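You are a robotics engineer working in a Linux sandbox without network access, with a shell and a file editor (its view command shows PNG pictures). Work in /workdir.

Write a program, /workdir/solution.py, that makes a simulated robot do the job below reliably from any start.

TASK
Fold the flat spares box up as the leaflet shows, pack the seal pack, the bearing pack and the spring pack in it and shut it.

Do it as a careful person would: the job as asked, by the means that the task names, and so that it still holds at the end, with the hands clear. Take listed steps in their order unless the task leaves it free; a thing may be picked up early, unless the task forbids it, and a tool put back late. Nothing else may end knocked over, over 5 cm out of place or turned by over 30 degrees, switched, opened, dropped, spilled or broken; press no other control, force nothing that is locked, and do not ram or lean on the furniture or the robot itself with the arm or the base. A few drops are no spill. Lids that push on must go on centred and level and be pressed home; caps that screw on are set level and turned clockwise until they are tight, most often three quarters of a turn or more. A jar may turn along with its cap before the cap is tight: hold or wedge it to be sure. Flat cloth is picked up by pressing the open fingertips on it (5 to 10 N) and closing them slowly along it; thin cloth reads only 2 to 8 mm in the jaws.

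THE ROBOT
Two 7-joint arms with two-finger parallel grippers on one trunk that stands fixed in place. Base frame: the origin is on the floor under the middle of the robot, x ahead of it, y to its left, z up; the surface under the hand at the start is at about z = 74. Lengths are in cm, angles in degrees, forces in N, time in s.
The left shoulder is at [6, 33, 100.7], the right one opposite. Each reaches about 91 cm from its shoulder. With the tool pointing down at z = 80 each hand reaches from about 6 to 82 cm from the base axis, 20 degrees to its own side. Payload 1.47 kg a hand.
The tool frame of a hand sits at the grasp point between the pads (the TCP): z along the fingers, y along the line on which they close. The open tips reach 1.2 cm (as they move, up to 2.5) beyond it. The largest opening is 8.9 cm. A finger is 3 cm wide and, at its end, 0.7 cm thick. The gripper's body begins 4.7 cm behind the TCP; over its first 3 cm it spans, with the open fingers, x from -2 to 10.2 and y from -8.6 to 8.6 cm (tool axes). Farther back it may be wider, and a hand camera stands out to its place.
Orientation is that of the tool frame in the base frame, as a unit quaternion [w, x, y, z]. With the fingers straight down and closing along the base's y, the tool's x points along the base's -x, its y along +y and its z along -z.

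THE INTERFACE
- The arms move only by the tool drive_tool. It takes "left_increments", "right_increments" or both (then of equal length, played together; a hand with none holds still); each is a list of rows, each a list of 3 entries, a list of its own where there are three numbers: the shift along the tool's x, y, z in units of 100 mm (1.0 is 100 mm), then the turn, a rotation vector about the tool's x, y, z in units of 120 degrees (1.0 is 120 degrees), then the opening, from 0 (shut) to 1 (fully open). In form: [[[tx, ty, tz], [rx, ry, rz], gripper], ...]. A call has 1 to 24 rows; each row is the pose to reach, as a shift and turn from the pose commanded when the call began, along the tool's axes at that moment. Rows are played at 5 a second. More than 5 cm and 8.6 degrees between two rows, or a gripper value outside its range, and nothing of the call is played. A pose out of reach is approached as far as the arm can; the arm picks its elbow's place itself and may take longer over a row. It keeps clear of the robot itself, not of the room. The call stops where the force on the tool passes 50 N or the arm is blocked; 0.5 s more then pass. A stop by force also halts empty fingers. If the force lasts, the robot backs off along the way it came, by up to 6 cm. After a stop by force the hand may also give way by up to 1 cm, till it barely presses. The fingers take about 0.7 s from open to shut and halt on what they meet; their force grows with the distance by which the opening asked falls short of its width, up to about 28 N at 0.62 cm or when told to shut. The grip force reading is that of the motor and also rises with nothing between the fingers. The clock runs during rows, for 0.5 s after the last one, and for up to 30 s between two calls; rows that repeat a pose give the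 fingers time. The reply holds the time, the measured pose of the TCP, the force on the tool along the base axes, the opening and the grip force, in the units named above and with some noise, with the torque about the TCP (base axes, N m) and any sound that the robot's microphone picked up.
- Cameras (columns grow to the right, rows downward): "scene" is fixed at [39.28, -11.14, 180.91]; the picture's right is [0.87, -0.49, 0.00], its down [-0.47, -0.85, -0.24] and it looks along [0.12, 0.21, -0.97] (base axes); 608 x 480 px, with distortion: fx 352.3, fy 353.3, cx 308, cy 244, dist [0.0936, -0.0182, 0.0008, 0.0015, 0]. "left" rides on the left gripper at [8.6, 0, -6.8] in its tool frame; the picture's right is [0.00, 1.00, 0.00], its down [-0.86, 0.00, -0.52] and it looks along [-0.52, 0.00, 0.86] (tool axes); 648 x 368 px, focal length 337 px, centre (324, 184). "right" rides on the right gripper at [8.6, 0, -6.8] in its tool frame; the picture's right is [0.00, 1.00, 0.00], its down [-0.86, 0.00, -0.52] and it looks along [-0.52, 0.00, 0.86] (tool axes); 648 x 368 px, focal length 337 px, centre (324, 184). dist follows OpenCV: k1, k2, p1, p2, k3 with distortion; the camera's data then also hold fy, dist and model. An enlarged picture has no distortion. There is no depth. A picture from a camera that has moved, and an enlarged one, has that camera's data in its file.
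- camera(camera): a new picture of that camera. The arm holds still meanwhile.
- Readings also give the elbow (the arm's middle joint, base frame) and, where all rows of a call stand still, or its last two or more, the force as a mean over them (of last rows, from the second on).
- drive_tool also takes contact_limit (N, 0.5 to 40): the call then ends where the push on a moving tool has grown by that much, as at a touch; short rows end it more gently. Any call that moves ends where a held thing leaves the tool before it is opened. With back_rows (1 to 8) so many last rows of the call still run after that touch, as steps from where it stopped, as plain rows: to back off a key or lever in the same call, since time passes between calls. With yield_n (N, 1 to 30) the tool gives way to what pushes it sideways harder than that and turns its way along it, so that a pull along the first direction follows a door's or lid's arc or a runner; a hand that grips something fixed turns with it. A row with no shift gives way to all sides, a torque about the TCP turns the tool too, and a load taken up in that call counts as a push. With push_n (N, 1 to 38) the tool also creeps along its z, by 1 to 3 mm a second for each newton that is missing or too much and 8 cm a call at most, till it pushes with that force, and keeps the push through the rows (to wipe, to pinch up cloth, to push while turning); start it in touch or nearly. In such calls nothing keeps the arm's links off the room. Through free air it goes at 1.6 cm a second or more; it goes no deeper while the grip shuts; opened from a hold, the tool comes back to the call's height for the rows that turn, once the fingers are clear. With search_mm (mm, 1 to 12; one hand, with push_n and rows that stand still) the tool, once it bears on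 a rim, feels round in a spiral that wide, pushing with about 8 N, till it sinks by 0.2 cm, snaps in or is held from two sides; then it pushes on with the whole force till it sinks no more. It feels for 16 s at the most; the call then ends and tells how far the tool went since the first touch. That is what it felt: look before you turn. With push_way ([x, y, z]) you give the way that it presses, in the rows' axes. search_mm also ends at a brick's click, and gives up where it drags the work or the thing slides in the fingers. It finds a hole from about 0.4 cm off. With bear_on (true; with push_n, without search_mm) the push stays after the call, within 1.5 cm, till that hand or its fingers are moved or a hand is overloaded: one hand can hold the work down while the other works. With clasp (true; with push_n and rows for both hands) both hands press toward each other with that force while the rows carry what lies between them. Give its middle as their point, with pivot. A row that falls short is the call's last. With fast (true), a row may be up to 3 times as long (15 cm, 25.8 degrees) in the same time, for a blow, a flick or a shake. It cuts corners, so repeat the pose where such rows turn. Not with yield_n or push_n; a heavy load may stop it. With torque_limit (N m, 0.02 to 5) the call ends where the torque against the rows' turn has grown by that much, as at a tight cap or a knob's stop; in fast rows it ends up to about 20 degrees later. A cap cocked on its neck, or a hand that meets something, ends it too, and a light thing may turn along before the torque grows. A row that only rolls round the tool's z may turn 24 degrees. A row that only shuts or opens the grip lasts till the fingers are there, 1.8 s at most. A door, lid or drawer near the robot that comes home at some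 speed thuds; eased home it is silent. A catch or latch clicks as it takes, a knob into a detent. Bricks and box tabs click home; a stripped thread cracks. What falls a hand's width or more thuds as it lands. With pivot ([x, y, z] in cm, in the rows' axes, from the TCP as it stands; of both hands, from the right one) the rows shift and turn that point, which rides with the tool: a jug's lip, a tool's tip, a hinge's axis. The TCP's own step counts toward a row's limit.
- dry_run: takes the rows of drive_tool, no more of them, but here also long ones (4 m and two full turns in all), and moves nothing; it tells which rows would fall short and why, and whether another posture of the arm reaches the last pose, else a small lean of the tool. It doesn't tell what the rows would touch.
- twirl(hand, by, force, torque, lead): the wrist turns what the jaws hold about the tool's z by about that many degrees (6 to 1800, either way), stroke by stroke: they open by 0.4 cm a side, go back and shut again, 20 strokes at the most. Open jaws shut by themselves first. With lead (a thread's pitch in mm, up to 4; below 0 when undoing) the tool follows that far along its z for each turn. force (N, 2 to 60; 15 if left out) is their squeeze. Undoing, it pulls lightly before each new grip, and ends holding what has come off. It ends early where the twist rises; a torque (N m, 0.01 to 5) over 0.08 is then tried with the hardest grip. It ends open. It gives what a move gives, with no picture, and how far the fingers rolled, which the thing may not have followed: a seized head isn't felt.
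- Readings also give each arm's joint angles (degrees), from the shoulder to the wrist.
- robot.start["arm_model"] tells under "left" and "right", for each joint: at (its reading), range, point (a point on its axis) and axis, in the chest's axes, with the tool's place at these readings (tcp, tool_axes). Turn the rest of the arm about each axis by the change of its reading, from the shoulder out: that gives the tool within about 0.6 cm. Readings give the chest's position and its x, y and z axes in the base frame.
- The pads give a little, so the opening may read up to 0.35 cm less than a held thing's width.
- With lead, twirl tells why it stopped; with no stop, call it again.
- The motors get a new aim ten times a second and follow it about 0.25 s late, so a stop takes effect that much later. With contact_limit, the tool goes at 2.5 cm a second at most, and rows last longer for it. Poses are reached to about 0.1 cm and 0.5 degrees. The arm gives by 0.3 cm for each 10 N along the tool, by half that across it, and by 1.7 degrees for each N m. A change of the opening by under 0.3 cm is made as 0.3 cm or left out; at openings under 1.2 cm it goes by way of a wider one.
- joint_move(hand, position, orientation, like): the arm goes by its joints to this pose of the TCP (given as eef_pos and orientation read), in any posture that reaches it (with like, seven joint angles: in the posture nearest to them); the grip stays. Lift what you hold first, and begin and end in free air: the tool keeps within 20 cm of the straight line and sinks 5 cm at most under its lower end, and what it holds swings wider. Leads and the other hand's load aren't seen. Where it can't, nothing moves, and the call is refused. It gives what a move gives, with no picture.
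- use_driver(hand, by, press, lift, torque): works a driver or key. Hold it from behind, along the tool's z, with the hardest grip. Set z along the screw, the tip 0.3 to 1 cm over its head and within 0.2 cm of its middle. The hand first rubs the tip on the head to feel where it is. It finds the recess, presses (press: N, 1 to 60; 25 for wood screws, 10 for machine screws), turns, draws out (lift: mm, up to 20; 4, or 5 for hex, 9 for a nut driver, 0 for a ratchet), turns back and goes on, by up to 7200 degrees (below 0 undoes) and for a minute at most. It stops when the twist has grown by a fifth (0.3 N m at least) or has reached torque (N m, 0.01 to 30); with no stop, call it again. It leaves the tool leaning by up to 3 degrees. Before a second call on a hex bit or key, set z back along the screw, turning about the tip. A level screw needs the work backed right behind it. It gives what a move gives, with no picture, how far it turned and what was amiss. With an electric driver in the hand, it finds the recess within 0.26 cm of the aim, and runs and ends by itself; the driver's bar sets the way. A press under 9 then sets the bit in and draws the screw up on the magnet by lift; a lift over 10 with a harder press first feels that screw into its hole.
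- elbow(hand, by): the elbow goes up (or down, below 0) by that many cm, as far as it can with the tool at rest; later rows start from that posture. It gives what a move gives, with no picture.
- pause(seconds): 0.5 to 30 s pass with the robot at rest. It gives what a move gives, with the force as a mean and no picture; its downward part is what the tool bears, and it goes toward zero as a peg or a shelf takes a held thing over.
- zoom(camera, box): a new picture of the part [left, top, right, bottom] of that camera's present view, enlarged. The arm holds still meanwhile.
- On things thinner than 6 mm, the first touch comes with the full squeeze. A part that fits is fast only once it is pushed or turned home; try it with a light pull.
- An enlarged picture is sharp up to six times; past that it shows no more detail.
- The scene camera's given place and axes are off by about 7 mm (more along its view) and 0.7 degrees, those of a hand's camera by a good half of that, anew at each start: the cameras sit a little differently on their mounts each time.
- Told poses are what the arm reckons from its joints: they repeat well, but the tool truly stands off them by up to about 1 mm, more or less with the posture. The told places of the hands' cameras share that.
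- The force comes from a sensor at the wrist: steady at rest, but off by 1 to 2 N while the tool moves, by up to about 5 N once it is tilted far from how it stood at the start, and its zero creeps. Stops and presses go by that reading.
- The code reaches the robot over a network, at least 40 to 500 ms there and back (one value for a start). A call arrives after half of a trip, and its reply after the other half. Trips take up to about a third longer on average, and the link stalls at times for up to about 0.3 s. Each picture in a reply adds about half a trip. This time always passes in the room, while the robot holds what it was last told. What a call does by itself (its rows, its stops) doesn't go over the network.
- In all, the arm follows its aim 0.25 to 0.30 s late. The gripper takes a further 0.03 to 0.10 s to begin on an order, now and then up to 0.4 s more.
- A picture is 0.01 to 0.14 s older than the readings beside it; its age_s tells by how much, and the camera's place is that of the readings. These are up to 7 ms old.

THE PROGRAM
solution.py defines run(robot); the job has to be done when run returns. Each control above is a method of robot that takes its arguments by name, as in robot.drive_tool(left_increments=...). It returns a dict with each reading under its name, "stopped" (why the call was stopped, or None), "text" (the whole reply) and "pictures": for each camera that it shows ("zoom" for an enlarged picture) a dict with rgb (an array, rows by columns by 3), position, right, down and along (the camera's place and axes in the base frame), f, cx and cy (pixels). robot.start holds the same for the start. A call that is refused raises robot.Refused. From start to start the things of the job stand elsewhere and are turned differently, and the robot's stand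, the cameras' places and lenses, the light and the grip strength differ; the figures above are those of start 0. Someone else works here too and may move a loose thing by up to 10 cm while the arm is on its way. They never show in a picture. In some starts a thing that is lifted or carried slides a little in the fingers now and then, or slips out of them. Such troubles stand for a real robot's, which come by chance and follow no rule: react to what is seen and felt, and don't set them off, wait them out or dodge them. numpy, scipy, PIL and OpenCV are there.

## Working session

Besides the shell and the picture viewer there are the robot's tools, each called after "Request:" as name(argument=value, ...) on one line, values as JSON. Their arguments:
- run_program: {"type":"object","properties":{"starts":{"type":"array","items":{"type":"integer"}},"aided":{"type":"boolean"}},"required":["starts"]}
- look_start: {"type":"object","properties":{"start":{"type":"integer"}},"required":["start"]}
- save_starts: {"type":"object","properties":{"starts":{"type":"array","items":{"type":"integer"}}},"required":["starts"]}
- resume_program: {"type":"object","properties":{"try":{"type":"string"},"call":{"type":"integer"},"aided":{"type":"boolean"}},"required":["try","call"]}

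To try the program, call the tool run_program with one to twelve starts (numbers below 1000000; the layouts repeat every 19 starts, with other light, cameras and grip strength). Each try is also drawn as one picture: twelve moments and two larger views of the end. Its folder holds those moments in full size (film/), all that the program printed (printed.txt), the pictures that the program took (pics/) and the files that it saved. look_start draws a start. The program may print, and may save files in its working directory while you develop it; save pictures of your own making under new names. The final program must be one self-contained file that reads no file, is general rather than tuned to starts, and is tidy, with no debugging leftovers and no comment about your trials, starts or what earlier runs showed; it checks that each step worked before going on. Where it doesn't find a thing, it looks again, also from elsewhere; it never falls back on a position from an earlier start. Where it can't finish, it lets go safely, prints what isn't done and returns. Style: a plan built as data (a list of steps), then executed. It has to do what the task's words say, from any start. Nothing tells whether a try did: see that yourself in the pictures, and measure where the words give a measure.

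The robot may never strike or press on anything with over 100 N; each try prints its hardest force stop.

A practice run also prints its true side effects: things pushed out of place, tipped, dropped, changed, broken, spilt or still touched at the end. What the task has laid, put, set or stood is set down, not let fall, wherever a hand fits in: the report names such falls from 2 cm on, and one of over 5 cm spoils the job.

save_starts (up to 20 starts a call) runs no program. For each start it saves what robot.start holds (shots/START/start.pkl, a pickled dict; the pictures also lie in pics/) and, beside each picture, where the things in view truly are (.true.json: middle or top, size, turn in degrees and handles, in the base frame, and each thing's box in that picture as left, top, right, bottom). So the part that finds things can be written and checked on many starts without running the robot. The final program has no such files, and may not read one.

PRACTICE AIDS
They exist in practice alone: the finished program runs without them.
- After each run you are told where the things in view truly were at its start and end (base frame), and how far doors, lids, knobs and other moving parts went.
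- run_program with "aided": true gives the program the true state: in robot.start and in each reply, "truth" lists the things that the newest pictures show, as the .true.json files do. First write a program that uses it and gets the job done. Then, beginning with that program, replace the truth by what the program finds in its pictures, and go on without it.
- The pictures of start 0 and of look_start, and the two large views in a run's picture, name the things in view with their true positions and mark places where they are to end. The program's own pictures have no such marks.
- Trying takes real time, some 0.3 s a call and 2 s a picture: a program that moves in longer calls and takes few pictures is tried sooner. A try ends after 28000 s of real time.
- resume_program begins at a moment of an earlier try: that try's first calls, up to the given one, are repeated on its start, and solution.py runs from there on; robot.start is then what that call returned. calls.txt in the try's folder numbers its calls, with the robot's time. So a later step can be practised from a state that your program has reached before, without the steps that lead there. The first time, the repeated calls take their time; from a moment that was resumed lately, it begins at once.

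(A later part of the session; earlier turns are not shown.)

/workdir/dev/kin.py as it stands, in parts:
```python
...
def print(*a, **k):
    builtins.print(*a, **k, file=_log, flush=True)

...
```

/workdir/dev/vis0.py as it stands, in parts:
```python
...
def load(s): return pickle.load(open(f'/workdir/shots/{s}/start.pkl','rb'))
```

```bash
cd /workdir/dev; cat sk3.py sk4.py sk5.py; cat mk.sh lg hp
```

```text
def sind(a): return math.sin(math.radians(a))
def cosd(a): return math.cos(math.radians(a))

def hold(g, B, h, X, Y, n=28, tilt=15, up=9):
    s = SGN[h]
    k = dict(z=lean(tilt, [-s, 0, 0]), x=[s, 0, 0], at=(1.5, 0, 0))
    g.go(**{h: [rise(g, h, up), B.tip([X, Y, up], **k), B.tip([X, Y, 0.6], **k)]})
    bear(g, h, n, rows=6)

def lift_flap(g, B, h, hinge, out, L, pre=1.3, top=62, z0=0.0):
    hinge, out = np.array([*hinge, 0.0]), np.array([*out, 0.0])
    at = np.array([-1.5, 0, 0])
    T = lambda d, z: B.tip(hinge + out * d + [0, 0, z], x=out, at=at)
    def rep(tag):
        p = tipin(g, B, h, at) - hinge; F = B.R.T @ meanF(g, h)
        print(f'  {tag}: d {p@out:.2f} z {p[2]:.2f} Fout {F@out:.1f} Fz {F[2]:.1f}')
    g.go(**{h: [rise(g, h, 9), T(L + 1.2, 9), T(L + 1.2, 1)]})
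    g.go(**{h: [T(L + 0.8, -0.05)] + [T(L - pre, 0)] * 3}, step=0.5); rep('pre')
    way = lambda t: T((L - pre) * cosd(t), (L - pre / 2) * sind(t))
    f = 4.8 / L
    g.go(**{h: [way(t * f) for t in (1.5, 3, 5, 8, 11, 15, 20, 20, 20)]}); rep('20')
    g.go(**{h: [way(t) for t in np.arange(20 * f + 5 * f, top, 7 * f)] + [way(top)] * 3}); rep('top')
    return T, rep

def fold_side(g, B, h, over=138, dwell=10):
    s = SGN[h]
    T, rep = lift_flap(g, B, h, (s * 10.15, 0), (s, 0), 4.8)
    arc = lambda t, r, off=0.15: T(r * cosd(t) + off * sind(t), r * sind(t) - off * cosd(t))
    g.go(**{h: [arc(55, 5.1, 0), T(5.6, 2.0), T(5.6, 0.6)]})
    g.go(**{h: [T(1.2, 0.8), T(0.3, 2.9), arc(100, 3.6), arc(120, 3.6)] + [arc(over, 3.6)] * 4}, step=0.8); rep('over'); g.angles()
    g.call('pause', seconds=dwell)
    g.go(**{h: [arc(115, 3.6), arc(95, 3.6), T(1.8, 3.4), T(1.8, 7)]}, step=1.2); g.angles()

def fold_ear(g, B, h, sy, over=145, side=84, z=1.2):
    s = SGN[h]
    def P(a, z, extra=0):
        d = np.array([-s * sind(a), sy * cosd(a), 0]); n = np.array([s * cosd(a), sy * sind(a), 0])
        rho = np.interp(a, [0, 90, 145], [3.3, 3.3, 4.2])
        lean_out = cosd(side) * np.interp(a, [0, 90], [4.6, 1.5])
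        c = np.array([s * (10.15 + lean_out), sy * 6.06, z]) + d * rho + n * (0.14 + 1.5 * abs(cosd(a)) + 0.9 * abs(sind(a)) + extra)
        return B.tip(c, x=[s, 0, 0])
    g.go(**{h: [rise(g, h, 6.5), P(0, 6.5, 1.2), P(0, z, 1.2)]})
    g.go(**{h: [P(a, z) for a in np.linspace(0, over, 14)] + [P(over, z)] * 2}, step=1.2)
    print('  ear', s, sy, B.R.T @ meanF(g, h)); g.angles()
    g.go(**{h: [P(a, z) for a in np.linspace(over, 65, 6)] + [P(65, 6.5)]}); g.angles()

def slide(g, B, h, X, Y, d, tilt=15):
    hold(g, B, h, X, Y, n=6, tilt=tilt)
    g.sync(h)
    g.go(**{h: [g.cmd[h].moved(B.R @ np.array([*d, 0]) * t) for t in np.linspace(0, 1, 8)[1:]]}, push_n=6)
    free(g, h, 3)

def front_up(g, B, h, gap=5, pre=0.9, X=0):
    s = SGN[h]; L = 10.2
    def T(d, z, gap=gap, tilt=4):
        return B.tip([X, -6.43 - d, z], z=lean(tilt, [0, 1, 0]) * [1, 1, 1], x=[s, 0, 0], g=gap, at=(0, s * gap / 2, 0))
    def rep(tag):
        p = tipin(g, B, h, (0, s * g.cmd[h].g / 2, 0)); F = B.R.T @ meanF(g, h)
        print(f'  {tag}: d {-6.43-p[1]:.2f} z {p[2]:.2f} Fout {-F[1]:.1f} Fz {F[2]:.1f}')
    g.go(**{h: [rise(g, h, 9), T(L + 1.2, 9), T(L + 1.2, 1)]})
    g.go(**{h: [T(L + 0.8, -0.05)] + [T(L - pre, 0)] * 3}, step=0.5); rep('pre')
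    way = lambda t: T((L - pre) * cosd(t), (L - pre / 2) * sind(t))
    g.go(**{h: [way(t) for t in (0.7, 1.5, 2.5, 4, 6, 8, 10, 10, 10)]}); rep('10'); g.angles()
    g.go(**{h: [way(t) for t in (13, 16, 20, 24, 28, 32, 32, 32)]}); rep('32'); g.angles()
    g.go(**{h: [way(t) for t in (37, 42, 48, 54, 54, 54)]}); rep('54'); g.angles()
    g.go(**{h: [T(4, 7.3), T(2, 7), T(0.1, 6.8), T(0.1, 6.8), T(0.1, 6.8)]}, step=0.8); rep('up'); g.angles()
    g.call('camera', camera=h)
    return T, rep

def front_up(g, B, h, gap=4, n=7, X=-2):
    s = SGN[h]; L = 10.2
    def T(d, z, gap=gap, tilt=5):
        return B.tip([X, -6.43 - d, z], z=lean(tilt, [0, 1, 0]), x=[s, 0, 0], g=gap, at=(0, s * gap / 2, 0))
    def rep(tag):
        p = tipin(g, B, h, (0, s * g.cmd[h].g / 2, 0)); F = B.R.T @ meanF(g, h)
        print(f'  {tag}: d {-6.43-p[1]:.2f} z {p[2]:.2f} Fout {-F[1]:.1f} Fz {F[2]:.1f}')
        return -6.43 - p[1], p[2]
    g.go(**{h: [rise(g, h, 9), T(L + 1.2, 9), T(L + 1.2, 0.6)]})
    g.go(**{h: [g.cmd[h]] * 3}, push_n=2); g.sync(h); d, z0 = rep('table')
    g.go(**{h: [T(L + 0.6, z0 + 0.08)]})
    way = (g.cmd[h].R.T @ B.R[:, 1]).tolist()
    g.go(**{h: [g.cmd[h]] * 5}, push_n=n, push_way=way); g.sync(h); d0, z = rep('pre')
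    def up(hs):
        c = g.cmd[h]; d, z = rep('from')
        ins = lambda q: (q * q) / (2 * 7.5)
        g.go(**{h: [c.moved(B.R @ [0, ins(q) - ins(z - z0), q - (z - z0)]) for q in hs] + [c.moved(B.R @ [0, ins(hs[-1]) - ins(z - z0), hs[-1] - (z - z0)])] * 2}, push_n=n, push_way=way)
        g.sync(h); rep('to'); g.angles()
    up([0.2, 0.4, 0.6, 0.9, 1.2, 1.6, 2.0])
    up([2.4, 2.8, 3.2, 3.6, 4.0])
    up([4.3, 4.6, 4.9, 5.2])
    return T, rep

def land(g, h, pose):
    for k in range(6):
        g.go(**{h: [pose.moved([0, 0, -0.15 * k])] * 3})
        fz = meanF(g, h)[2]
        if fz > 1.5:
            print('  landed', k, fz, g.measured(h).p[2] - pose.p[2])
            return g.cmd[h].p[2] + fz / 30 - pose.p[2]

def front_up(g, B, h, gap=4, n=7, X=-2):
    s = SGN[h]; L = 10.2
    def T(d, z, gap=gap, tilt=5):
        return B.tip([X, -6.43 - d, z], z=lean(tilt, [0, 1, 0]), x=[s, 0, 0], g=gap, at=(0, s * gap / 2, 0))
    def rep(tag):
        p = tipin(g, B, h, (0, s * g.cmd[h].g / 2, 0)); F = B.R.T @ meanF(g, h)
        print(f'  {tag}: d {-6.43-p[1]:.2f} z {p[2]:.2f} Fout {-F[1]:.1f} Fz {F[2]:.1f}')
        return -6.43 - p[1], p[2]
    g.go(**{h: [rise(g, h, 9), T(L + 1.2, 9), T(L + 1.2, 0.6)]})
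    z0 = land(g, h, T(L + 1.0, 0)); rep('table')
    g.go(**{h: [T(L + 0.6, z0 + 0.03), T(L - 0.2, z0 + 0.03)]}, step=0.5)
    way = (g.cmd[h].R.T @ B.R[:, 1]).tolist()
    g.go(**{h: [g.cmd[h]] * 8}, push_n=n, push_way=way); d0, z = rep('pre'); print(g.last['text'][:600])
    def up(hs):
        g.sync(h)
        c = g.cmd[h]; d, z = rep('from')
        ins = lambda q: (q * q) / (2 * 7.5)
        g.go(**{h: [c.moved(B.R @ [0, ins(q) - ins(z - z0), q - (z - z0)]) for q in hs] + [c.moved(B.R @ [0, ins(hs[-1]) - ins(z - z0), hs[-1] - (z - z0)])] * 2}, push_n=n, push_way=way)
        rep('to'); g.angles()
    up([0.2, 0.4, 0.6, 0.9, 1.2, 1.6, 2.0])
    up([2.4, 2.8, 3.2, 3.6, 4.0])
    up([4.3, 4.6, 4.9, 5.2])
    g.sync(h)
    return T, rep

def front_up(g, B, h, gap=4, n=7, X=-2):
    s = SGN[h]; L = 10.2
    def T(d, z, gap=gap, tilt=6):
        return B.tip([X, -6.43 - d, z], z=lean(tilt, [0, 1, 0]), x=[s, 0, 0], g=gap, at=(0, s * gap / 2, 0))
    def rep(tag):
        p = tipin(g, B, h, (0, s * g.cmd[h].g / 2, 0)); F = B.R.T @ meanF(g, h)
        print(f'  {tag}: d {-6.43-p[1]:.2f} z {p[2]:.2f} Fout {-F[1]:.1f} Fz {F[2]:.1f}')
        return -6.43 - p[1], p[2]
    g.go(**{h: [rise(g, h, 9), T(L + 0.7, 9), T(L + 0.7, 0.6)]})
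    z0 = land(g, h, T(L + 0.6, 0)); rep('table')
    way = (g.cmd[h].R.T @ B.R[:, 1]).tolist()
    def catch():
        g.go(**{h: [T(L + 0.5, z0), T(L - 0.3, z0)]}, step=0.5)
        g.go(**{h: [g.cmd[h]] * 6}, push_n=n, push_way=way); rep('pre')
    def up(hs, n=n):
        g.sync(h)
        c = g.cmd[h]; d, z = rep('from')
        ins = lambda q: (q * q) / (2 * 7.5)
        g.go(**{h: [c.moved(B.R @ [0, ins(q) - ins(z - z0), q - (z - z0)]) for q in hs] + [c.moved(B.R @ [0, ins(hs[-1]) - ins(z - z0), hs[-1] - (z - z0)])] * 2}, push_n=n, push_way=way)
        rep('to'); g.angles()
    catch()
    up([0.2, 0.4, 0.6, 0.9, 1.2, 1.6, 2.0])
    up([2.4, 2.8, 3.2, 3.6, 4.0])
    g.call('pause', seconds=15); rep('dwelt'); g.angles()
    g.sync(h)
    g.go(**{h: [T(L - 0.2, 1.5), T(L + 0.5, 0.6)]}, step=1); g.angles()
    catch()
    up([0.2, 0.4, 0.6, 0.9, 1.2, 1.6, 2.0])
    up([2.4, 2.8, 3.2, 3.6, 4.0])
    up([4.3, 4.6, 4.9, 5.2])
    up([5.4, 5.6, 5.8, 6.0])
    g.sync(h)
    return T, rep

def hold_back(g, B, h, X, Y, n=28, tilt=15, up=9):
    s = SGN[h]
    u = np.array([s * sind(15), cosd(15), 0])
    k = dict(z=lean(tilt, -u), x=u, at=(1.5, 0, 0))
    g.go(**{h: [rise(g, h, up), B.tip([X, Y, up], **k), B.tip([X, Y, 0.6], **k)]})
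    bear(g, h, n, rows=6)

def roller(g, B, h, X=0):
    s = SGN[h]
    def T(Y, z, gap):
        return B.tip([X, Y, z], x=[s, 0, 0], g=gap, at=(0, -s * (gap / 2 + 0.28), 0))
    def P(psi, r=3.7):
        Y = -6.43 + 0.64 * sind(psi / 2) + r * sind(psi) - 0.44 * cosd(psi)
        z = 4.93 + 0.64 * cosd(psi / 2) + r * cosd(psi) + 0.14 * sind(psi)
        back = np.interp(psi, [110, 130], [-8.0, -6.65])
        return T(Y, z, max(Y - 0.28 - back, 4 if psi < 90 else 0))
    def rep(tag):
        p = tipin(g, B, h, (0, -s * (g.cmd[h].g / 2 + 0.28), 0)); F = B.R.T @ meanF(g, h)
        print(f'  {tag}: Y {p[1]:.2f} z {p[2]:.2f} FY {F[1]:.1f} Fz {F[2]:.1f} gap', g.last[h + '_finger_gap'], g.last[h + '_grasp_force'], [l for l in g.last['text'].splitlines() if 'sound' in l or 'click' in l])
    return T, P, rep

def hold_at(g, B, h, X, Y, az=30, n=28, tilt=18, up=9):
    s = SGN[h]
    u = np.array([s * cosd(az), sind(az), 0])
    k = dict(z=lean(tilt, -u), x=u, at=(1.5, 0, 0))
    g.go(**{h: [rise(g, h, up), B.tip([X, Y, up], **k), B.tip([X, Y, 0.6], **k)]})
    bear(g, h, n, rows=6)
def heard(g): return [l for l in g.last['text'].splitlines() if 'heard' in l]

def side_grip(B, h, th, Y=-2.0, z=1.8, gap=0, pre=0, follow=1.0, lift=0.0):
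    s = SGN[h]
    T = turn([1, 0, 0], -th)
    piv = np.array([0, 6.4, 0.14])
    A = turn([1, 0, 0], -(th * follow + pre))
    c = piv + T @ (np.array([s * 10.15, Y, z + 1.2]) - piv) + [0, 0, lift]
    R = B.R @ A @ aim([0, 0, -1], [0, -1, 0])
    return Pose(B.pt(c) - R[:, 2] * 1.26, R, gap)

def lidframe(g):
    t = g.truth['lid']; a = t['axis']
    yaw = math.degrees(math.atan2(a[1], a[0]))
    return Box(np.array(t['pivot'][:2]) - 11.2 * np.array([-sind(yaw), cosd(yaw)]), yaw)

def fold_over(g, B, h, hinge, out, L, over=170, dwell=10, pre=1.3, sign=1, side=(0, 0, 0), tilt=0):
    hinge, out = np.array([*hinge, 0.0]), np.array([*out, 0.0])
    at = np.array([-1.5 * sign, 0, 0])
    T = lambda d, z: B.tip(hinge + out * d + [0, 0, z], x=out * sign, at=at)
    def rep(tag):
        p = tipin(g, B, h, at) - hinge; F = B.R.T @ meanF(g, h)
        print(f'  {tag}: d {p@out:.2f} z {p[2]:.2f} Fout {F@out:.1f} Fz {F[2]:.1f} | holder', tipin(g, B, other(h)), B.R.T @ meanF(g, other(h)), heard(g)); g.angles()
    g.go(**{h: [rise(g, h, 9), T(L + 1.2, 9), T(L + 1.2, 1)]})
    g.go(**{h: [T(L + 0.8, -0.1)] + [T(L - pre, -0.05)] * 3}, step=0.5); rep('pre')
    way = lambda t: T((L - pre) * cosd(t), (L - pre / 2) * sind(t))
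    g.go(**{h: [way(t) for t in (2, 4, 7, 10, 14, 18, 22, 22, 22)]}); rep('22')
    g.go(**{h: [way(t) for t in (28, 35, 42, 49, 56, 62, 62, 62)]}); rep('62')
    arc = lambda t, r, off=0.15: T(r * cosd(t) + off * sind(t), 0.14 + r * sind(t) - off * cosd(t))
    g.go(**{h: [arc(55, L + 0.3, 0), T(L + 0.8, 2.0), T(L + 0.8, 0.6)]}); rep('set')
    r = L - 1.0
    T = lambda d, z: B.tip(hinge + side + out * d + [0, 0, z], z=lean(tilt, -out), x=out * sign, at=at)
    if tilt: g.go(**{h: [T(L + 0.8, 3 * sind(tilt) + 0.3), T(L - 0.5, 3 * sind(tilt) + 0.3)]})
    g.go(**{h: [T(1.2, 0.7 + 3 * sind(tilt)), T(0.3, r - 0.6), arc(100, r), arc(120, r)] + [arc(140, r)] * 3}, step=0.7); rep('140')
    g.go(**{h: [arc(155, r)] * 3}, step=0.7); rep('155')
    g.go(**{h: [arc(over, r)] * 3}, step=0.7); rep('over')
    g.go(**{h: [arc(over + 15, r)] * 3}, step=0.7); rep('more')
    g.call('pause', seconds=dwell)
    g.go(**{h: [arc(150, r), arc(130, r), arc(110, r), arc(90, r), T(1.8, r), T(1.8, 7)]}, step=1.2); rep('off')

def fold_over(g, B, h, hinge, out, L, over=185, dwell=10, load=17, side=(0, 0, 0)):
    hinge, out = np.array([*hinge, 0.0]), np.array([*out, 0.0])
    at = np.array([-1.5, 0, 0])
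    T = lambda d, z: B.tip(hinge + out * d + [0, 0, z], x=out, at=at)
    def rep(tag):
        p = tipin(g, B, h, at) - hinge; F = B.R.T @ meanF(g, h)
        print(f'  {tag}: d {p@out:.2f} z {p[2]:.2f} Fout {F@out:.1f} Fz {F[2]:.1f} | holder', tipin(g, B, other(h)), B.R.T @ meanF(g, other(h)), heard(g)); g.angles()
        return p @ out, F @ out
    g.go(**{h: [rise(g, h, 9), T(L + 1.2, 9), T(L + 1.2, 1)]})
    z0 = land(g, h, T(L + 1.0, 0.1)) + 0.1
    c = L - 0.5
    for k in range(5):
        g.go(**{h: [T(c, z0)] * 3}, step=0.5); d, F = rep('pre')
        if F > load - 2: break
        c -= min(0.8, (load - F) / 12)
    shift = d - L
    print('   shift', shift, 'c', c)
    way = lambda t: T(shift + (c - shift) * cosd(t), z0 + (c - shift) * sind(t))
    g.go(**{h: [way(t) for t in (3, 6, 10, 15, 20, 25, 30, 30, 30)]}); rep('30')
    g.go(**{h: [way(t) for t in (37, 44, 51, 58, 65, 72, 72, 72)]}); rep('72')
    hinge = hinge + out * shift
    arc = lambda t, r, off=0.15: T(r * cosd(t) + off * sind(t), 0.14 + r * sind(t) - off * cosd(t))
    g.go(**{h: [arc(60, L + 0.3, 0), T(L + 0.8, 2.0), T(L + 0.8, 0.6)]}); rep('set')
    r = L - 1.0
    hinge = hinge + side
    g.go(**{h: T(L + 0.8, 0.6)})
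    g.go(**{h: [T(1.2, 0.7), T(0.3, r - 0.6), arc(100, r), arc(120, r)] + [arc(140, r)] * 3}, step=0.7); rep('140')
    g.go(**{h: [arc(155, r), arc(170, r)] + [arc(over, r)] * 3}, step=0.7); rep('over')
    g.call('pause', seconds=dwell)
    g.go(**{h: [arc(150, r), arc(130, r), arc(110, r), arc(90, r), T(1.8, r), T(1.8, 7)]}, step=1.2); rep('off')

def move_tray(g, h, C):
    B = look(g); pre = 0
    g.go(**{h: [rise(g, h, 14), side_grip(B, h, 0, gap=3, lift=12, pre=pre), side_grip(B, h, 0, gap=3, pre=pre)]})
    g.go(**{h: [side_grip(B, h, 0, pre=pre)] * 4})
    g.go(**{h: [side_grip(B, h, 0, lift=0.2, pre=pre), side_grip(C, h, 0, lift=0.2, pre=pre)] + [side_grip(C, h, 0, pre=pre)] * 3}, step=1.5)
    g.go(**{h: [side_grip(C, h, 0, gap=2)] * 3}); g.go(**{h: side_grip(C, h, 0, gap=2, lift=12)})

def lid_tip(be, la, u=9.8):
    ph = be + la
    pt = lambda u: np.array([6.4 + 4.8 * cosd(be) + u * cosd(ph) + 0.14 * sind(ph), 0.14 + 4.8 * sind(be) + u * sind(ph) - 0.14 * cosd(ph)])
    return pt(u) if ph >= 90 else pt(11.9) - [0, 11.9 - u]

def bring_tray(g, h, C):
    for k in range(4):
        B = look(g)
        if np.linalg.norm(B.c - C.c) < 1.5 and abs(wrap(B.yaw - C.yaw)) < 4: return B
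        move_tray(g, h, C)
def lidaxes(be, la):
    ph = be + la
    return np.array([0, 6.4 + 4.8 * cosd(be), 0.14 + 4.8 * sind(be)]), np.array([0, cosd(ph), sind(ph)]), np.array([0, -sind(ph), cosd(ph)])
def lidnow(g): return g.truth['back wall']['now'], g.truth['lid']['now']
def at_tip(B, p, z, x, gap, off=(0, 0, 0)):
    R = B.R @ aim(z, x)
    return Pose(B.pt(p) - R @ (np.array([0, 0, 2.46]) + off), R, gap)
def reps(g, B, tag):
    print(f'  {tag}:', *[f"{h[0]} F{B.R.T @ meanF(g, h)} T{B.R.T @ g.last[h + '_torque']} g{g.last[h + '_finger_gap']}" for h in HANDS], heard(g)); g.angles()
def wing_pose(B, h, be, la, f, gap, back=0.0):
    o, u, d = lidaxes(be, la); s = SGN[h]
    w = np.array([s, 0, 0]) * cosd(f) + d * sind(f)
    z = -u * cosd(15) - w * sind(15)
    return at_tip(B, o + [s * 9.7, 0, 0] + u * 7.8 + w * 2.3 - z * back, z, w, gap)
def flap_pose(B, h, be, la, f, gap, rock=0.0, back=0.0, X=3):
    o, u, d = lidaxes(be, la); s = SGN[h]
    e = u * cosd(f) + d * sind(f)
    p = o + u * 11.81 + e * (1.1 + back) + [s * X, 0, 0]
    piv = np.array([0, 6.4, 0.14]); T = turn([1, 0, 0], -rock)
    return at_tip(B, piv + T @ (p - piv), -T @ e, [s, 0, 0], gap)
#!/bin/bash
cd /workdir/dev; cat "$@" > ../solution.py
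#!/bin/bash
cd /workdir; d=$(ls -d runs/* | tail -1); echo $d; cat $(find $d -name log.txt)
#!/bin/bash
cd /workdir; d=$(ls -d runs/* | tail -1); python3 dev/mont.py ${1:-2} ${2:-1} $(ls $d/pics/*_left.png $d/pics/*_right.png $d/pics/*_zoom.png 2>/dev/null | grep -v '/000_' | sort | tail -${3:-4})
```

```bash
cd /workdir/dev; for f in e10 e11 e13 e14 e20 e22; do echo "#### $f"; cat $f.py; done; cat vis0.py mont.py; ls ../runs/037_start16 ../runs/037_start16/film ../start0 ../start0/pics
```

```text
#### e10
def run(robot):
    g = setup(robot)
    hop(g, 'left', W.tip([45, 35, 25], x=heading(45)))
    hop(g, 'right', W.tip([45, -35, 25], x=heading(-45)))
    g.angles()
    move_pack(g, 'right', 'bearing pack', (55, -32), 0)
    g.angles()
    move_pack(g, 'right', 'spring pack', (45, -34), 0)
    drag(g, (54.5, 0), 90)
    g.go(**{h: W.tip([50, 25 * SGN[h], 14], x=heading(90 * SGN[h])) for h in HANDS})
    g.angles(); g.call('pause', seconds=0.5); print('calls', g.n)
#### e11
def run(robot):
    g = setup(robot)
    drag(g, (51.5, -6), 90)
    B = look(g)
    hold(g, B, 'right', -3, 0); B = look(g)
    fold_side(g, B, 'left', over=143, dwell=15)
    free(g, 'right')
    B = look(g)
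    hold(g, B, 'left', 3, 0); B = look(g)
    fold_side(g, B, 'right', over=143, dwell=15)
    print('calls', g.n)
    B = look(g)
    fold_ear(g, B, 'right', -1, over=153)
    fold_ear(g, B, 'right', 1, over=153)
    free(g, 'left')
    B = look(g)
    hold(g, B, 'right', -2.5, 0, n=15); B = look(g)
    fold_ear(g, B, 'left', -1, over=153)
    fold_ear(g, B, 'left', 1, over=153)
    free(g, 'right')
    g.go(**{h: W.tip([52, -6 + 18 * SGN[h], 12], x=heading(90 * SGN[h])) for h in HANDS})
    g.call('pause', seconds=0.5); print('calls', g.n)
    B = look(g)
    hold_back(g, B, 'left', 0, 4.5); B = look(g)
    h = 'right'
    T, rep = front_up(g, B, h, X=0)
    g.go(**{h: [T(5.0, 5.8)] * 3}, step=0.6); rep('a'); g.angles()
    g.go(**{h: [T(3, 6.3)] * 3}, step=0.6); rep('b'); g.angles()
    g.go(**{h: [T(0.1, 6.3)] * 3}, step=0.6); rep('c'); g.angles()
    g.call('camera', camera=h)
    g.go(**{h: [T(-0.5, 6.3)] * 3}, step=0.8); rep('more'); g.angles()
    g.go(**{h: [T(2, 7), T(7, 7.5), T(8, 10)]}, step=1.5); g.angles()
    g.call('camera', camera=h)
    g.call('pause', seconds=0.5); print('calls', g.n)
#### e13
def run(robot):
    g = setup(robot)
    free(g, 'left')
    B = look(g); hold_at(g, B, 'left', 3, 4.2)
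    B = look(g); h = 'right'; s = -1; X = -2.5
    def T(Y, z, gap, tilt=0):
        return B.tip([X, Y, z], z=lean(tilt, [0, 1, 0]), x=[s, 0, 0], g=gap, at=(0, -s * (gap / 2 + 0.28), 0))
    def YZ(psi, r):
        return (-6.3 + 0.64 * sind(min(psi, 90)) + r * sind(psi) - 0.44 * cosd(psi), 4.93 + 0.64 * cosd(min(psi, 90)) + r * cosd(psi) + 0.14 * sind(psi))
    P = lambda psi, gap=0, r=3.7, tilt=0: T(*YZ(psi, r), gap, tilt)
    _, _, rep0 = roller(g, B, h)
    def rep(t): rep0(t); print('      holder', B.R.T @ meanF(g, 'left'))
    g.go(**{h: [T(-15, 10, 0), T(-15, 5.8, 0)]})
    g.go(**{h: [T(-6.43 - 8.6 * cosd(t) - 0.5, 8.6 * sind(t), 0) for t in (48, 56, 64, 72, 80, 88)] + [P(0), P(15)] + [P(30)] * 3}, step=1); rep(30); g.angles()
    for a in (60, 88):
        g.go(**{h: [P(a - 20), P(a - 10)] + [P(a)] * 3}, step=1); rep(a); g.angles()
    g.go(**{h: [P(88 + gap, gap, 3.7 - gap * 0.05, -gap * 1.2) for gap in np.arange(1.3, 5.4, 0.4)] + [P(94, 5.4, 3.4, -6)] * 2}); rep('open'); g.angles()
    def Q(psi):
        Y, z = YZ(psi, 3.4)
        back = np.interp(psi, [110, 130], [-8.0, -6.65])
        return T(Y, z, Y - 0.28 - back, np.interp(psi, [94, 110], [-6, 0]))
    g.go(**{h: [Q(a) for a in (100, 107, 114, 121, 128, 130, 130)]}, step=1); rep(130); g.angles()
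    J = lambda gap, z: B.tip([X, -6.62 + gap / 2, z], x=[-1, 0, 0], g=gap)
    g.go(**{h: [J(3.6, z) for z in (2.2, 1.7, 1.2, 0.8, 0.5, 0.5, 0.5)]}); rep('down'); g.angles()
    g.go(**{h: [J(gap, 0.6) for gap in (3.2, 2.8, 2.4, 2.0, 1.6)] + [J(1.4, 0.6).moved([0,0,0], g=0)] * 3}); rep('hard'); g.angles()
    for k in range(1, 6):
        q = J(1.4, 0.6).moved(B.R @ [0, -0.5 * k, 0.04 * k], g=0)
        g.go(**{h: [q] * 4}); rep(k); g.angles(); print({k: v for k, v in g.last.items() if not k.startswith(('left', 'right', 'chest', 'text', 'truth'))})
        if g.last[h + '_finger_gap'] < 1.1: break
    print(g.last['text'])
    q = J(0.9, 0.6)
    g.go(**{h: [q.moved([0, 0, 0], g=0)] * 3}); rep('back'); g.angles()
    g.call('camera', camera=h)
    g.go(**{h: [q.moved([0, 0, 0], g=3)] * 3}); g.go(**{h: [q.moved([0, 0, 9], g=3)]}); rep('free'); g.angles()
    g.call('camera', camera=h)
    g.call('pause', seconds=0.5); print('calls', g.n)
#### e14
def run(robot):
    g = setup(robot)
    B = look(g); h = 'right'; s = -1
    T = lambda X, z: B.tip([X, -6.1, z], x=[-1, 0, 0])
    def rep(tag):
        p = tipin(g, B, h); F = B.R.T @ meanF(g, h)
        print(f'  {tag}: {p} F {F}', [l for l in g.last['text'].splitlines() if 'sound' in l or 'click' in l or 'heard' in l])
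    g.go(**{h: [T(-4, 8), T(-4, 6)]})
    for z in (5.2, 4.9, 4.6, 4.3, 4.0, 3.6, 3.2):
        g.go(**{h: [T(-4, z)] * 3}); rep(z); g.angles()
    g.go(**{h: [T(-4, 8)] * 3}); rep('off'); g.angles()
    g.go(**{h: B.tip([-4, 2, 12], z=lean(25, [0, -1, 0]), x=[-0.3, 1, 0])} ) if False else None
    g.call('camera', camera='left')
    g.call('camera', camera='right')
    g.call('pause', seconds=0.5); print('calls', g.n)
#### e20
def run(robot):
    g = setup(robot)
    move_tray(g, 'right', Box((56, -6), 90))
    B = look(g)
    move_pack(g, 'left', 'seal pack', B.pt([5.4, 0.6, 0]), 0, 0.28, up=12)
    g.go(left=W.tip([50, 25, 16], x=heading(30)))
    B = look(g)
    move_pack(g, 'right', 'bearing pack', B.pt([0.2, 0.6, 0]), -90, 0.28, up=12)
    B = look(g)
    move_pack(g, 'right', 'spring pack', B.pt([-5.8, 0.6, 0]), 0, 0.28, up=12)
    g.go(right=W.tip([50, -25, 16], x=heading(0)))
    B = look(g)
    g.call('pause', seconds=0.5); print('calls', g.n)
    K = lambda z: B.tip([8, -6.15, z], x=[0, -1, 0], at=(-1.5, 0, 0))
    g.go(left=[K(14), K(5.4)]); bear(g, 'left', 12, rows=6)
    B = look(g); h = 'right'
    T = lambda Y, z: B.tip([-5.5, Y, z], x=[0, -1, 0], at=(1.5, 0, 0))
    def rep(tag):
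        print(f'  {tag}:', tipin(g, B, h, (1.5, 0, 0)), B.R.T @ meanF(g, h), '| holder', B.R.T @ meanF(g, other(h)), heard(g)); g.angles()
    Y, z = lid_tip(22, 7)
    g.go(right=[T(Y + 2, 17), T(Y + 2, z)])
    last = (22, 7)
    for a in ((40, 12), (60, 18), (75, 24), (85, 32), (88, 45), (88, 55), (88, 62), (88, 68), (88, 74), (88, 80), (89, 86), (90, 90), (90, 93)):
        mid = (np.array(last) + a) / 2; last = a
        g.go(right=[T(*lid_tip(*mid))] + [T(*lid_tip(*a))] * 3, step=1.2); rep(a)
    g.call('camera', camera='left')
    g.go(right=g.cmd[h].moved([0, 0, 8]), step=1); rep('off')
    free(g, 'left', 14); rep('free')
    g.call('pause', seconds=10); rep('later')
    g.call('camera', camera='right')
    g.call('pause', seconds=0.5); print('calls', g.n)
#### e22
def run(robot):
    g = setup(robot)
    free(g, 'left', 12)
    g.go(left=W.tip([45, 22, 14], x=heading(90)))
    B = look(g); h = 'right'
    k = dict(pre=-15, Y=-3)
    g.go(right=[rise(g, h, 9), side_grip(B, h, 0, gap=3, lift=7, **k), side_grip(B, h, 0, gap=3, **k)])
    g.go(right=[side_grip(B, h, 0, **k)] * 4)
    C = Box((60, -4), 90)
    g.go(right=[side_grip(B, h, 0, lift=0.2, **k), side_grip(C, h, 0, lift=0.2, **k)] + [side_grip(C, h, 0, **k)] * 3, step=1.5); reps(g, C, 'moved')
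    B = C
    for ths in ((5, 10, 15, 20), (27, 34, 41), (48, 55, 62)):
        g.go(right=[side_grip(B, h, t, **k) for t in ths + ths[-1:] * 2]); reps(g, B, ths[-1])
    g.call('pause', seconds=5)
    g.go(right=[side_grip(B, h, t, **k) for t in (55, 48, 41, 34, 27, 20, 13, 6, 0, 0, 0)]); reps(g, B, 'back')
    be, la = lidnow(g)
    def T(be, la, extra=0, z=None):
        o, u, d = lidaxes(be, la)
        p = o + u * 15.7 - [0, -0.1 - extra, min(2.0 + (be + la) / 25, 5.5)] if be + la < 90 else o + u * 10.2 - d * 0.14
        return B.tip([4.5, p[1], z or max(p[2], 0.6)], x=[1, 0, 0], at=(0, 0.55, 0))
    print(B.R.T @ T(0, 0).R)
    g.go(left=[T(be, la, 2.5, 14), T(be, la, 2.5)])
    last = (be, la)
    for a in ((30, 10), (45, 14), (60, 18), (70, 20), (85, 25), (89, 33), (89, 40)):
        mid = (np.array(last) + a) / 2; last = a
        g.go(left=[T(*mid)] + [T(*a)] * 3, step=1.5); reps(g, B, a)
    g.call('pause', seconds=15)
    g.go(left=[T(80, 30), T(65, 25), T(50, 20), T(45, 18, 2), T(45, 18, 2, 24)], step=2); reps(g, B, 'rest')
    g.go(right=[side_grip(B, h, 0, gap=2, **k)] * 3); g.go(right=side_grip(B, h, 0, gap=2, lift=8, **k)); reps(g, B, 'free')
    g.go(**{h: B.tip([SGN[h] * 18, 8, 22], x=[SGN[h], 0, 0]) for h in HANDS})
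    g.call('pause', seconds=0.5); print('calls', g.n)
    B = look(g); be, la = lidnow(g)
    g.go(**{h: [wing_pose(B, h, be, la, 0, 5, 7), wing_pose(B, h, be, la, 0, 5)] for h in HANDS})
    g.go(**{h: [wing_pose(B, h, be, la, 0, 0)] * 4 for h in HANDS}); reps(g, B, 'grip')
    for fs in ((8, 16, 24, 32, 40), (48, 56, 64, 72, 80, 88)):
        g.go(**{h: [wing_pose(B, h, be, la, f, 0) for f in fs + fs[-1:] * 2] for h in HANDS}); reps(g, B, fs[-1])
    g.call('pause', seconds=10)
    g.go(**{h: [wing_pose(B, h, be, la, f, 0) for f in (80, 72, 64, 56, 50)] for h in HANDS})
    g.go(**{h: [wing_pose(B, h, be, la, 50, 2)] * 3 for h in HANDS})
    g.go(**{h: wing_pose(B, h, be, la, 50, 2, 10) for h in HANDS}); reps(g, B, 'wings')
    g.go(**{h: B.tip([SGN[h] * 20, 8, 24], x=[SGN[h], 0, 0]) for h in HANDS})
    g.call('pause', seconds=0.5); print('calls', g.n)
    B = look(g); be, la = lidnow(g); h = 'left'
    g.go(left=[flap_pose(B, h, be, la, 0, 5, back=6), flap_pose(B, h, be, la, 0, 5)])
    g.go(left=[flap_pose(B, h, be, la, 0, 0)] * 4); reps(g, B, 'grip')
    rock = be + la - 30
    F = lambda f, gap=0, back=0: flap_pose(B, h, be, la, f, gap, rock * min(1, f / 90), back)
    for fs in ((10, 20, 30, 40), (50, 60, 70, 80), (90, 100, 110, 120, 128)):
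        g.go(left=[F(f) for f in fs + fs[-1:] * 2]); reps(g, B, fs[-1])
    g.call('pause', seconds=15)
    g.go(left=[F(f) for f in (110, 90)] + [flap_pose(B, h, be, la, 72, 0, r) for r in (rock, rock / 2, 0, 0, 0)]); reps(g, B, 'back')
    g.go(left=[flap_pose(B, h, be, la, 72, 2)] * 3); g.go(left=flap_pose(B, h, be, la, 72, 2, back=6)); reps(g, B, 'off')
    g.go(left=B.tip([20, 8, 26], x=[1, 0, 0]))
    g.call('pause', seconds=0.5); print('calls', g.n)
import numpy as np, cv2, pickle, json, glob
def project(pic, P):
    P=np.asarray(P,float)-np.array(pic['position'])
    x,y,z=P@np.array(pic['right']),P@np.array(pic['down']),P@np.array(pic['along'])
    z=np.maximum(z,1e-3); x,y=x/z,y/z
    if pic.get('dist') is not None:
        k1,k2,p1,p2,k3=pic['dist']; r2=np.minimum(x*x+y*y,2.0); q=1+r2*(k1+r2*(k2+r2*k3))
        x,y=x*q+2*p1*x*y+p2*(r2+2*x*x),y*q+p1*(r2+2*y*y)+2*p2*x*y
    return np.stack([pic['cx']+pic['f']*x,pic['cy']+pic.get('fy',pic['f'])*y],-1)
def top(pic,x0,x1,y0,y1,res,z=74.0):
    X,Y=np.meshgrid(np.arange(x1,x0,-res),np.arange(y1,y0,-res),indexing='ij')
    uv=project(pic,np.stack([X,Y,np.full_like(X,z)],-1)).astype(np.float32)
    return cv2.remap(pic['rgb'],uv[...,0]-0.5,uv[...,1]-0.5,cv2.INTER_LINEAR)
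def truth(s):
    T={}
    for f in glob.glob(f'/workdir/shots/{s}/pics/*.true.json'):
        for t in json.load(open(f))['things']: T[t['name']]=t
    return T
def load(s): return pickle.load(open(f'/workdir/shots/{s}/start.pkl','rb'))
import sys,glob
from PIL import Image
fs=sys.argv[3:]; cols=int(sys.argv[1]); sc=float(sys.argv[2])
ims=[Image.open(f).convert('RGB') for f in fs]
ims=[i.resize((int(i.width*sc),int(i.height*sc)),Image.LANCZOS) for i in ims]
W=max(i.width for i in ims);H=max(i.height for i in ims)
o=Image.new('RGB',(cols*W,-(-len(ims)//cols)*H))
for k,i in enumerate(ims): o.paste(i,((k%cols)*W,(k//cols)*H))
o.save('/tmp/m.png'); print(o.size)
../runs/037_start16:
calls.txt
film
film.png
log.txt
pics
printed.txt
solution.py

../runs/037_start16/film:
00_306s.png
01_321s.png
02_324s.png
03_340s.png
04_347s.png
05_350s.png
06_373s.png
07_382s.png
08_402s.png
09_411s.png
10_416s.png
11_442s.png

../start0:
pics

../start0/pics:
000_left.json
000_left.png
000_right.json
000_right.png
000_scene.json
000_scene.png
```

View /workdir/start0/pics/000_scene.png

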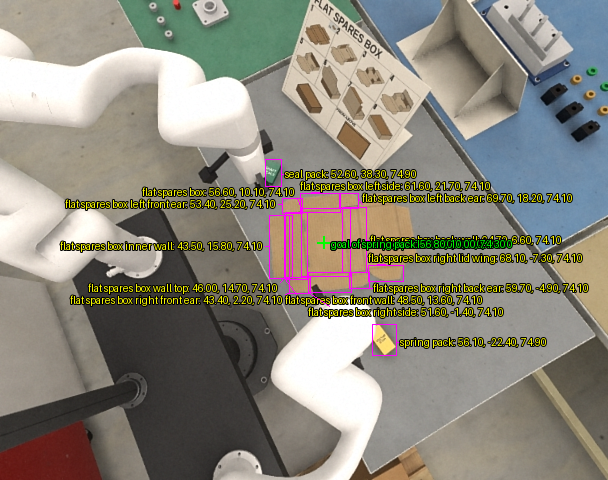

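```bash
cd /workdir; ls pics runs/002_start0/pics; cat shots/16/pics/000_scene.true.json | python3 -c "
import json,sys
d=json.load(sys.stdin)
for t in d['things']: print(t)
" | cut -c1-420
```

```text
pics:

runs/002_start0/pics:
000_left.json
000_left.png
000_right.json
000_right.png
000_scene.json
000_scene.png
001_zoom.json
001_zoom.png
002_zoom.json
002_zoom.png
003_zoom.json
003_zoom.png
004_zoom.json
004_zoom.png
005_zoom.json
005_zoom.png
006_zoom.json
006_zoom.png
{'name': 'flat spares box', 'centre': [51.6, 16.2, 74.1], 'size': [20.3, 12.8, 0.3], 'yaw': 82.0, 'tilt': 0, 'foot_top_z': [74.0, 74.3], 'box': [242, 195, 327, 257]}
{'name': 'seal pack', 'centre': [42.5, 41.0, 74.9], 'size': [4.6, 7.0, 1.8], 'yaw': -66.0, 'tilt': 0, 'foot_top_z': [74.0, 75.8], 'box': [232, 309, 240, 314]}
{'name': 'flat spares box inside', 'top': [51.5, 16.2, 74.3], 'size': [17.6, 9.1], 'yaw': 82.0}
{'name': 'bearing pack', 'centre': [46.4, -3.4, 74.9], 'size': [4.8, 4.8, 1.8], 'yaw': 140.0, 'tilt': 0, 'foot_top_z': [74.0, 75.8], 'box': [337, 187, 356, 207]}
{'name': 'spring pack', 'centre': [44.4, -21.2, 74.9], 'size': [4.0, 7.5, 1.8], 'yaw': -146.0, 'tilt': 0, 'foot_top_z': [74.0, 75.8], 'box': [386, 155, 403, 172]}
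{'name': 'flat spares box left side', 'centre': [50.0, 3.7, 74.1], 'moves': 'turns', 'axis': [-0.99, 0.13, 0.0], 'pivot': [50.3, 6.1, 74.1], 'now': 0.0, 'shut_open': [90.0, 0.0], 'box': [300, 185, 340, 228]}
{'name': 'flat spares box left back ear', 'centre': [41.3, 4.9, 74.1], 'handles': [[39.4, 6.1, 74.1]], 'moves': 'turns', 'axis': [0.13, 0.99, 0.0], 'pivot': [43.9, 4.5, 74.1], 'now': 0.0, 'shut_open': [90.0, 0.0], 'box': [327, 219, 349, 243]}
{'name': 'flat spares box left front ear', 'centre': [58.9, 2.6, 74.1], 'handles': [[61.3, 3.2, 74.1]], 'moves': 'turns', 'axis': [-0.13, -0.99, 0.0], 'pivot': [56.0, 2.9, 74.1], 'now': -0.0, 'shut_open': [90.0, 0.0], 'box': [288, 171, 312, 194]}
{'name': 'flat spares box left lid wing', 'centre': [32.9, 7.1, 74.1], 'handles': [[31.6, 5.9, 74.1]], 'moves': 'turns', 'axis': [-0.99, 0.13, 0.0], 'pivot': [33.4, 8.9, 74.1], 'now': 0.0, 'shut_open': [90.0, 0.0], 'box': [338, 244, 369, 275]}
{'name': 'flat spares box right lid wing', 'centre': [35.9, 29.9, 74.1], 'handles': [[35.0, 31.4, 74.1]], 'moves': 'turns', 'axis': [0.99, -0.13, 0.0], 'pivot': [35.9, 28.1, 74.1], 'now': 0.0, 'shut_open': [90.0, 0.0]}
{'name': 'flat spares box right back ear', 'centre': [44.6, 29.8, 74.1], 'handles': [[42.5, 29.6, 74.1]], 'moves': 'turns', 'axis': [0.13, 0.99, 0.0], 'pivot': [47.3, 29.5, 74.1], 'now': 0.0, 'shut_open': [90.0, 0.0]}
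{'name': 'flat spares box lid', 'centre': [34.7, 18.5, 74.1], 'moves': 'turns', 'axis': [0.13, 0.99, 0.0], 'pivot': [40.5, 17.7, 74.1], 'now': -0.0, 'shut_open': [90.0, 0.0], 'box': [312, 244, 363, 307]}
{'name': 'flat spares box back wall', 'centre': [42.9, 17.4, 74.1], 'moves': 'turns', 'axis': [0.13, 0.99, 0.0], 'pivot': [45.3, 17.0, 74.1], 'now': -0.0, 'shut_open': [90.0, 0.0], 'box': [298, 230, 338, 260]}
{'name': 'flat spares box lid flap', 'centre': [26.9, 19.5, 74.1], 'handles': [[25.7, 19.7, 74.1]], 'moves': 'turns', 'axis': [0.13, 0.99, 0.0], 'pivot': [28.8, 19.2, 74.1], 'now': -0.0, 'shut_open': [90.0, 0.0], 'box': [325, 278, 368, 318]}
{'name': 'flat spares box front wall', 'centre': [60.4, 15.0, 74.1], 'moves': 'turns', 'axis': [-0.13, -0.99, 0.0], 'pivot': [58.0, 15.3, 74.1], 'now': -0.0, 'shut_open': [90.0, 0.0], 'box': [231, 181, 299, 238]}
{'name': 'flat spares box right side', 'centre': [53.3, 28.6, 74.1], 'moves': 'turns', 'axis': [0.99, -0.13, 0.0], 'pivot': [53.0, 26.2, 74.1], 'now': 0.0, 'shut_open': [90.0, 0.0], 'box': [228, 238, 256, 278]}
```

View /workdir/runs/037_start16/film.png

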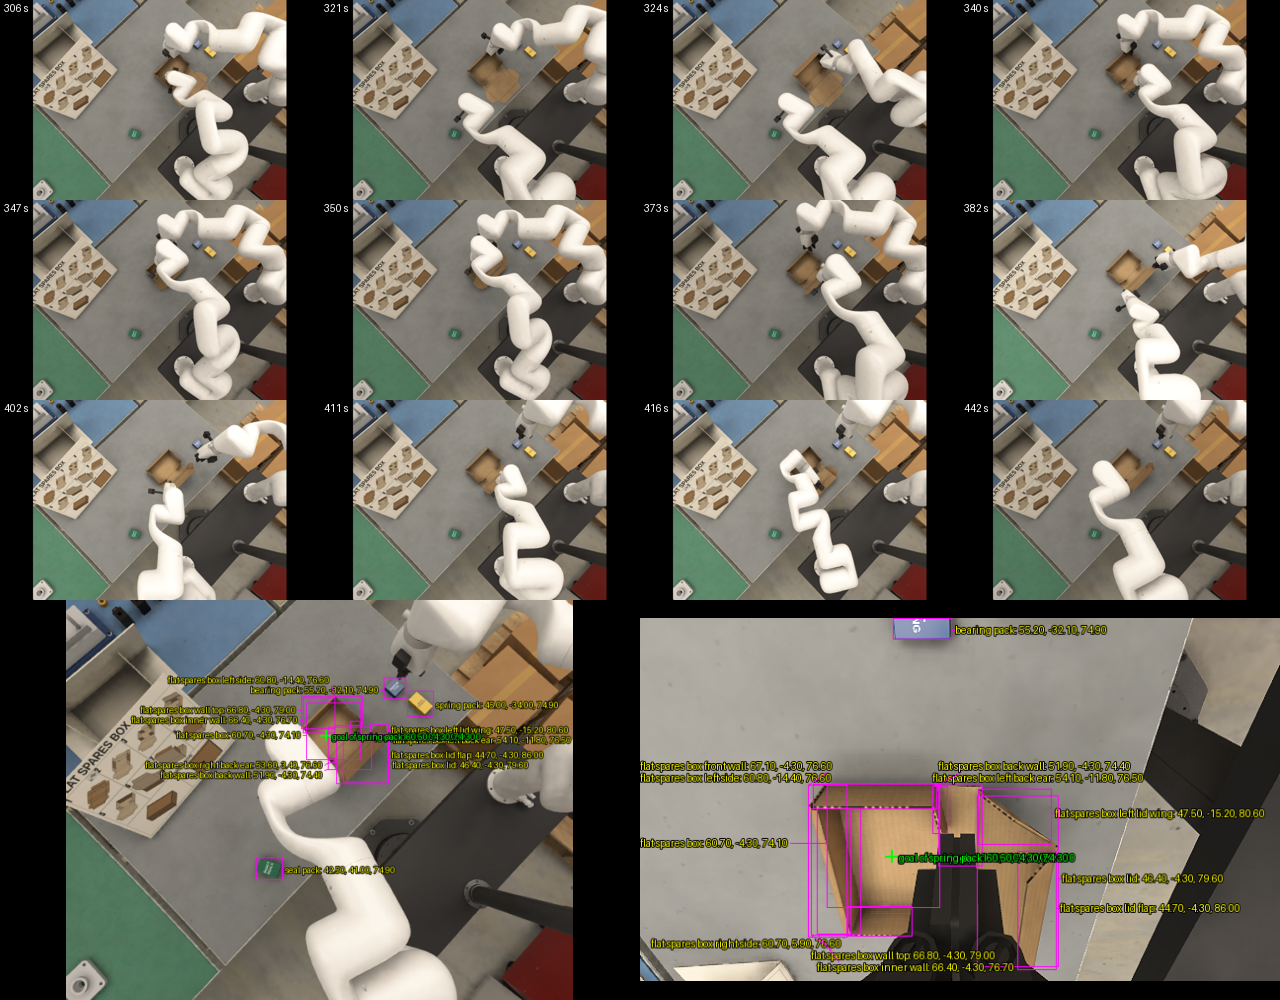

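```bash
cd /workdir; python3 dev/mont.py 3 0.8 runs/002_start0/pics/00[1-6]_zoom.png
```

```text
(1458, 768)
```

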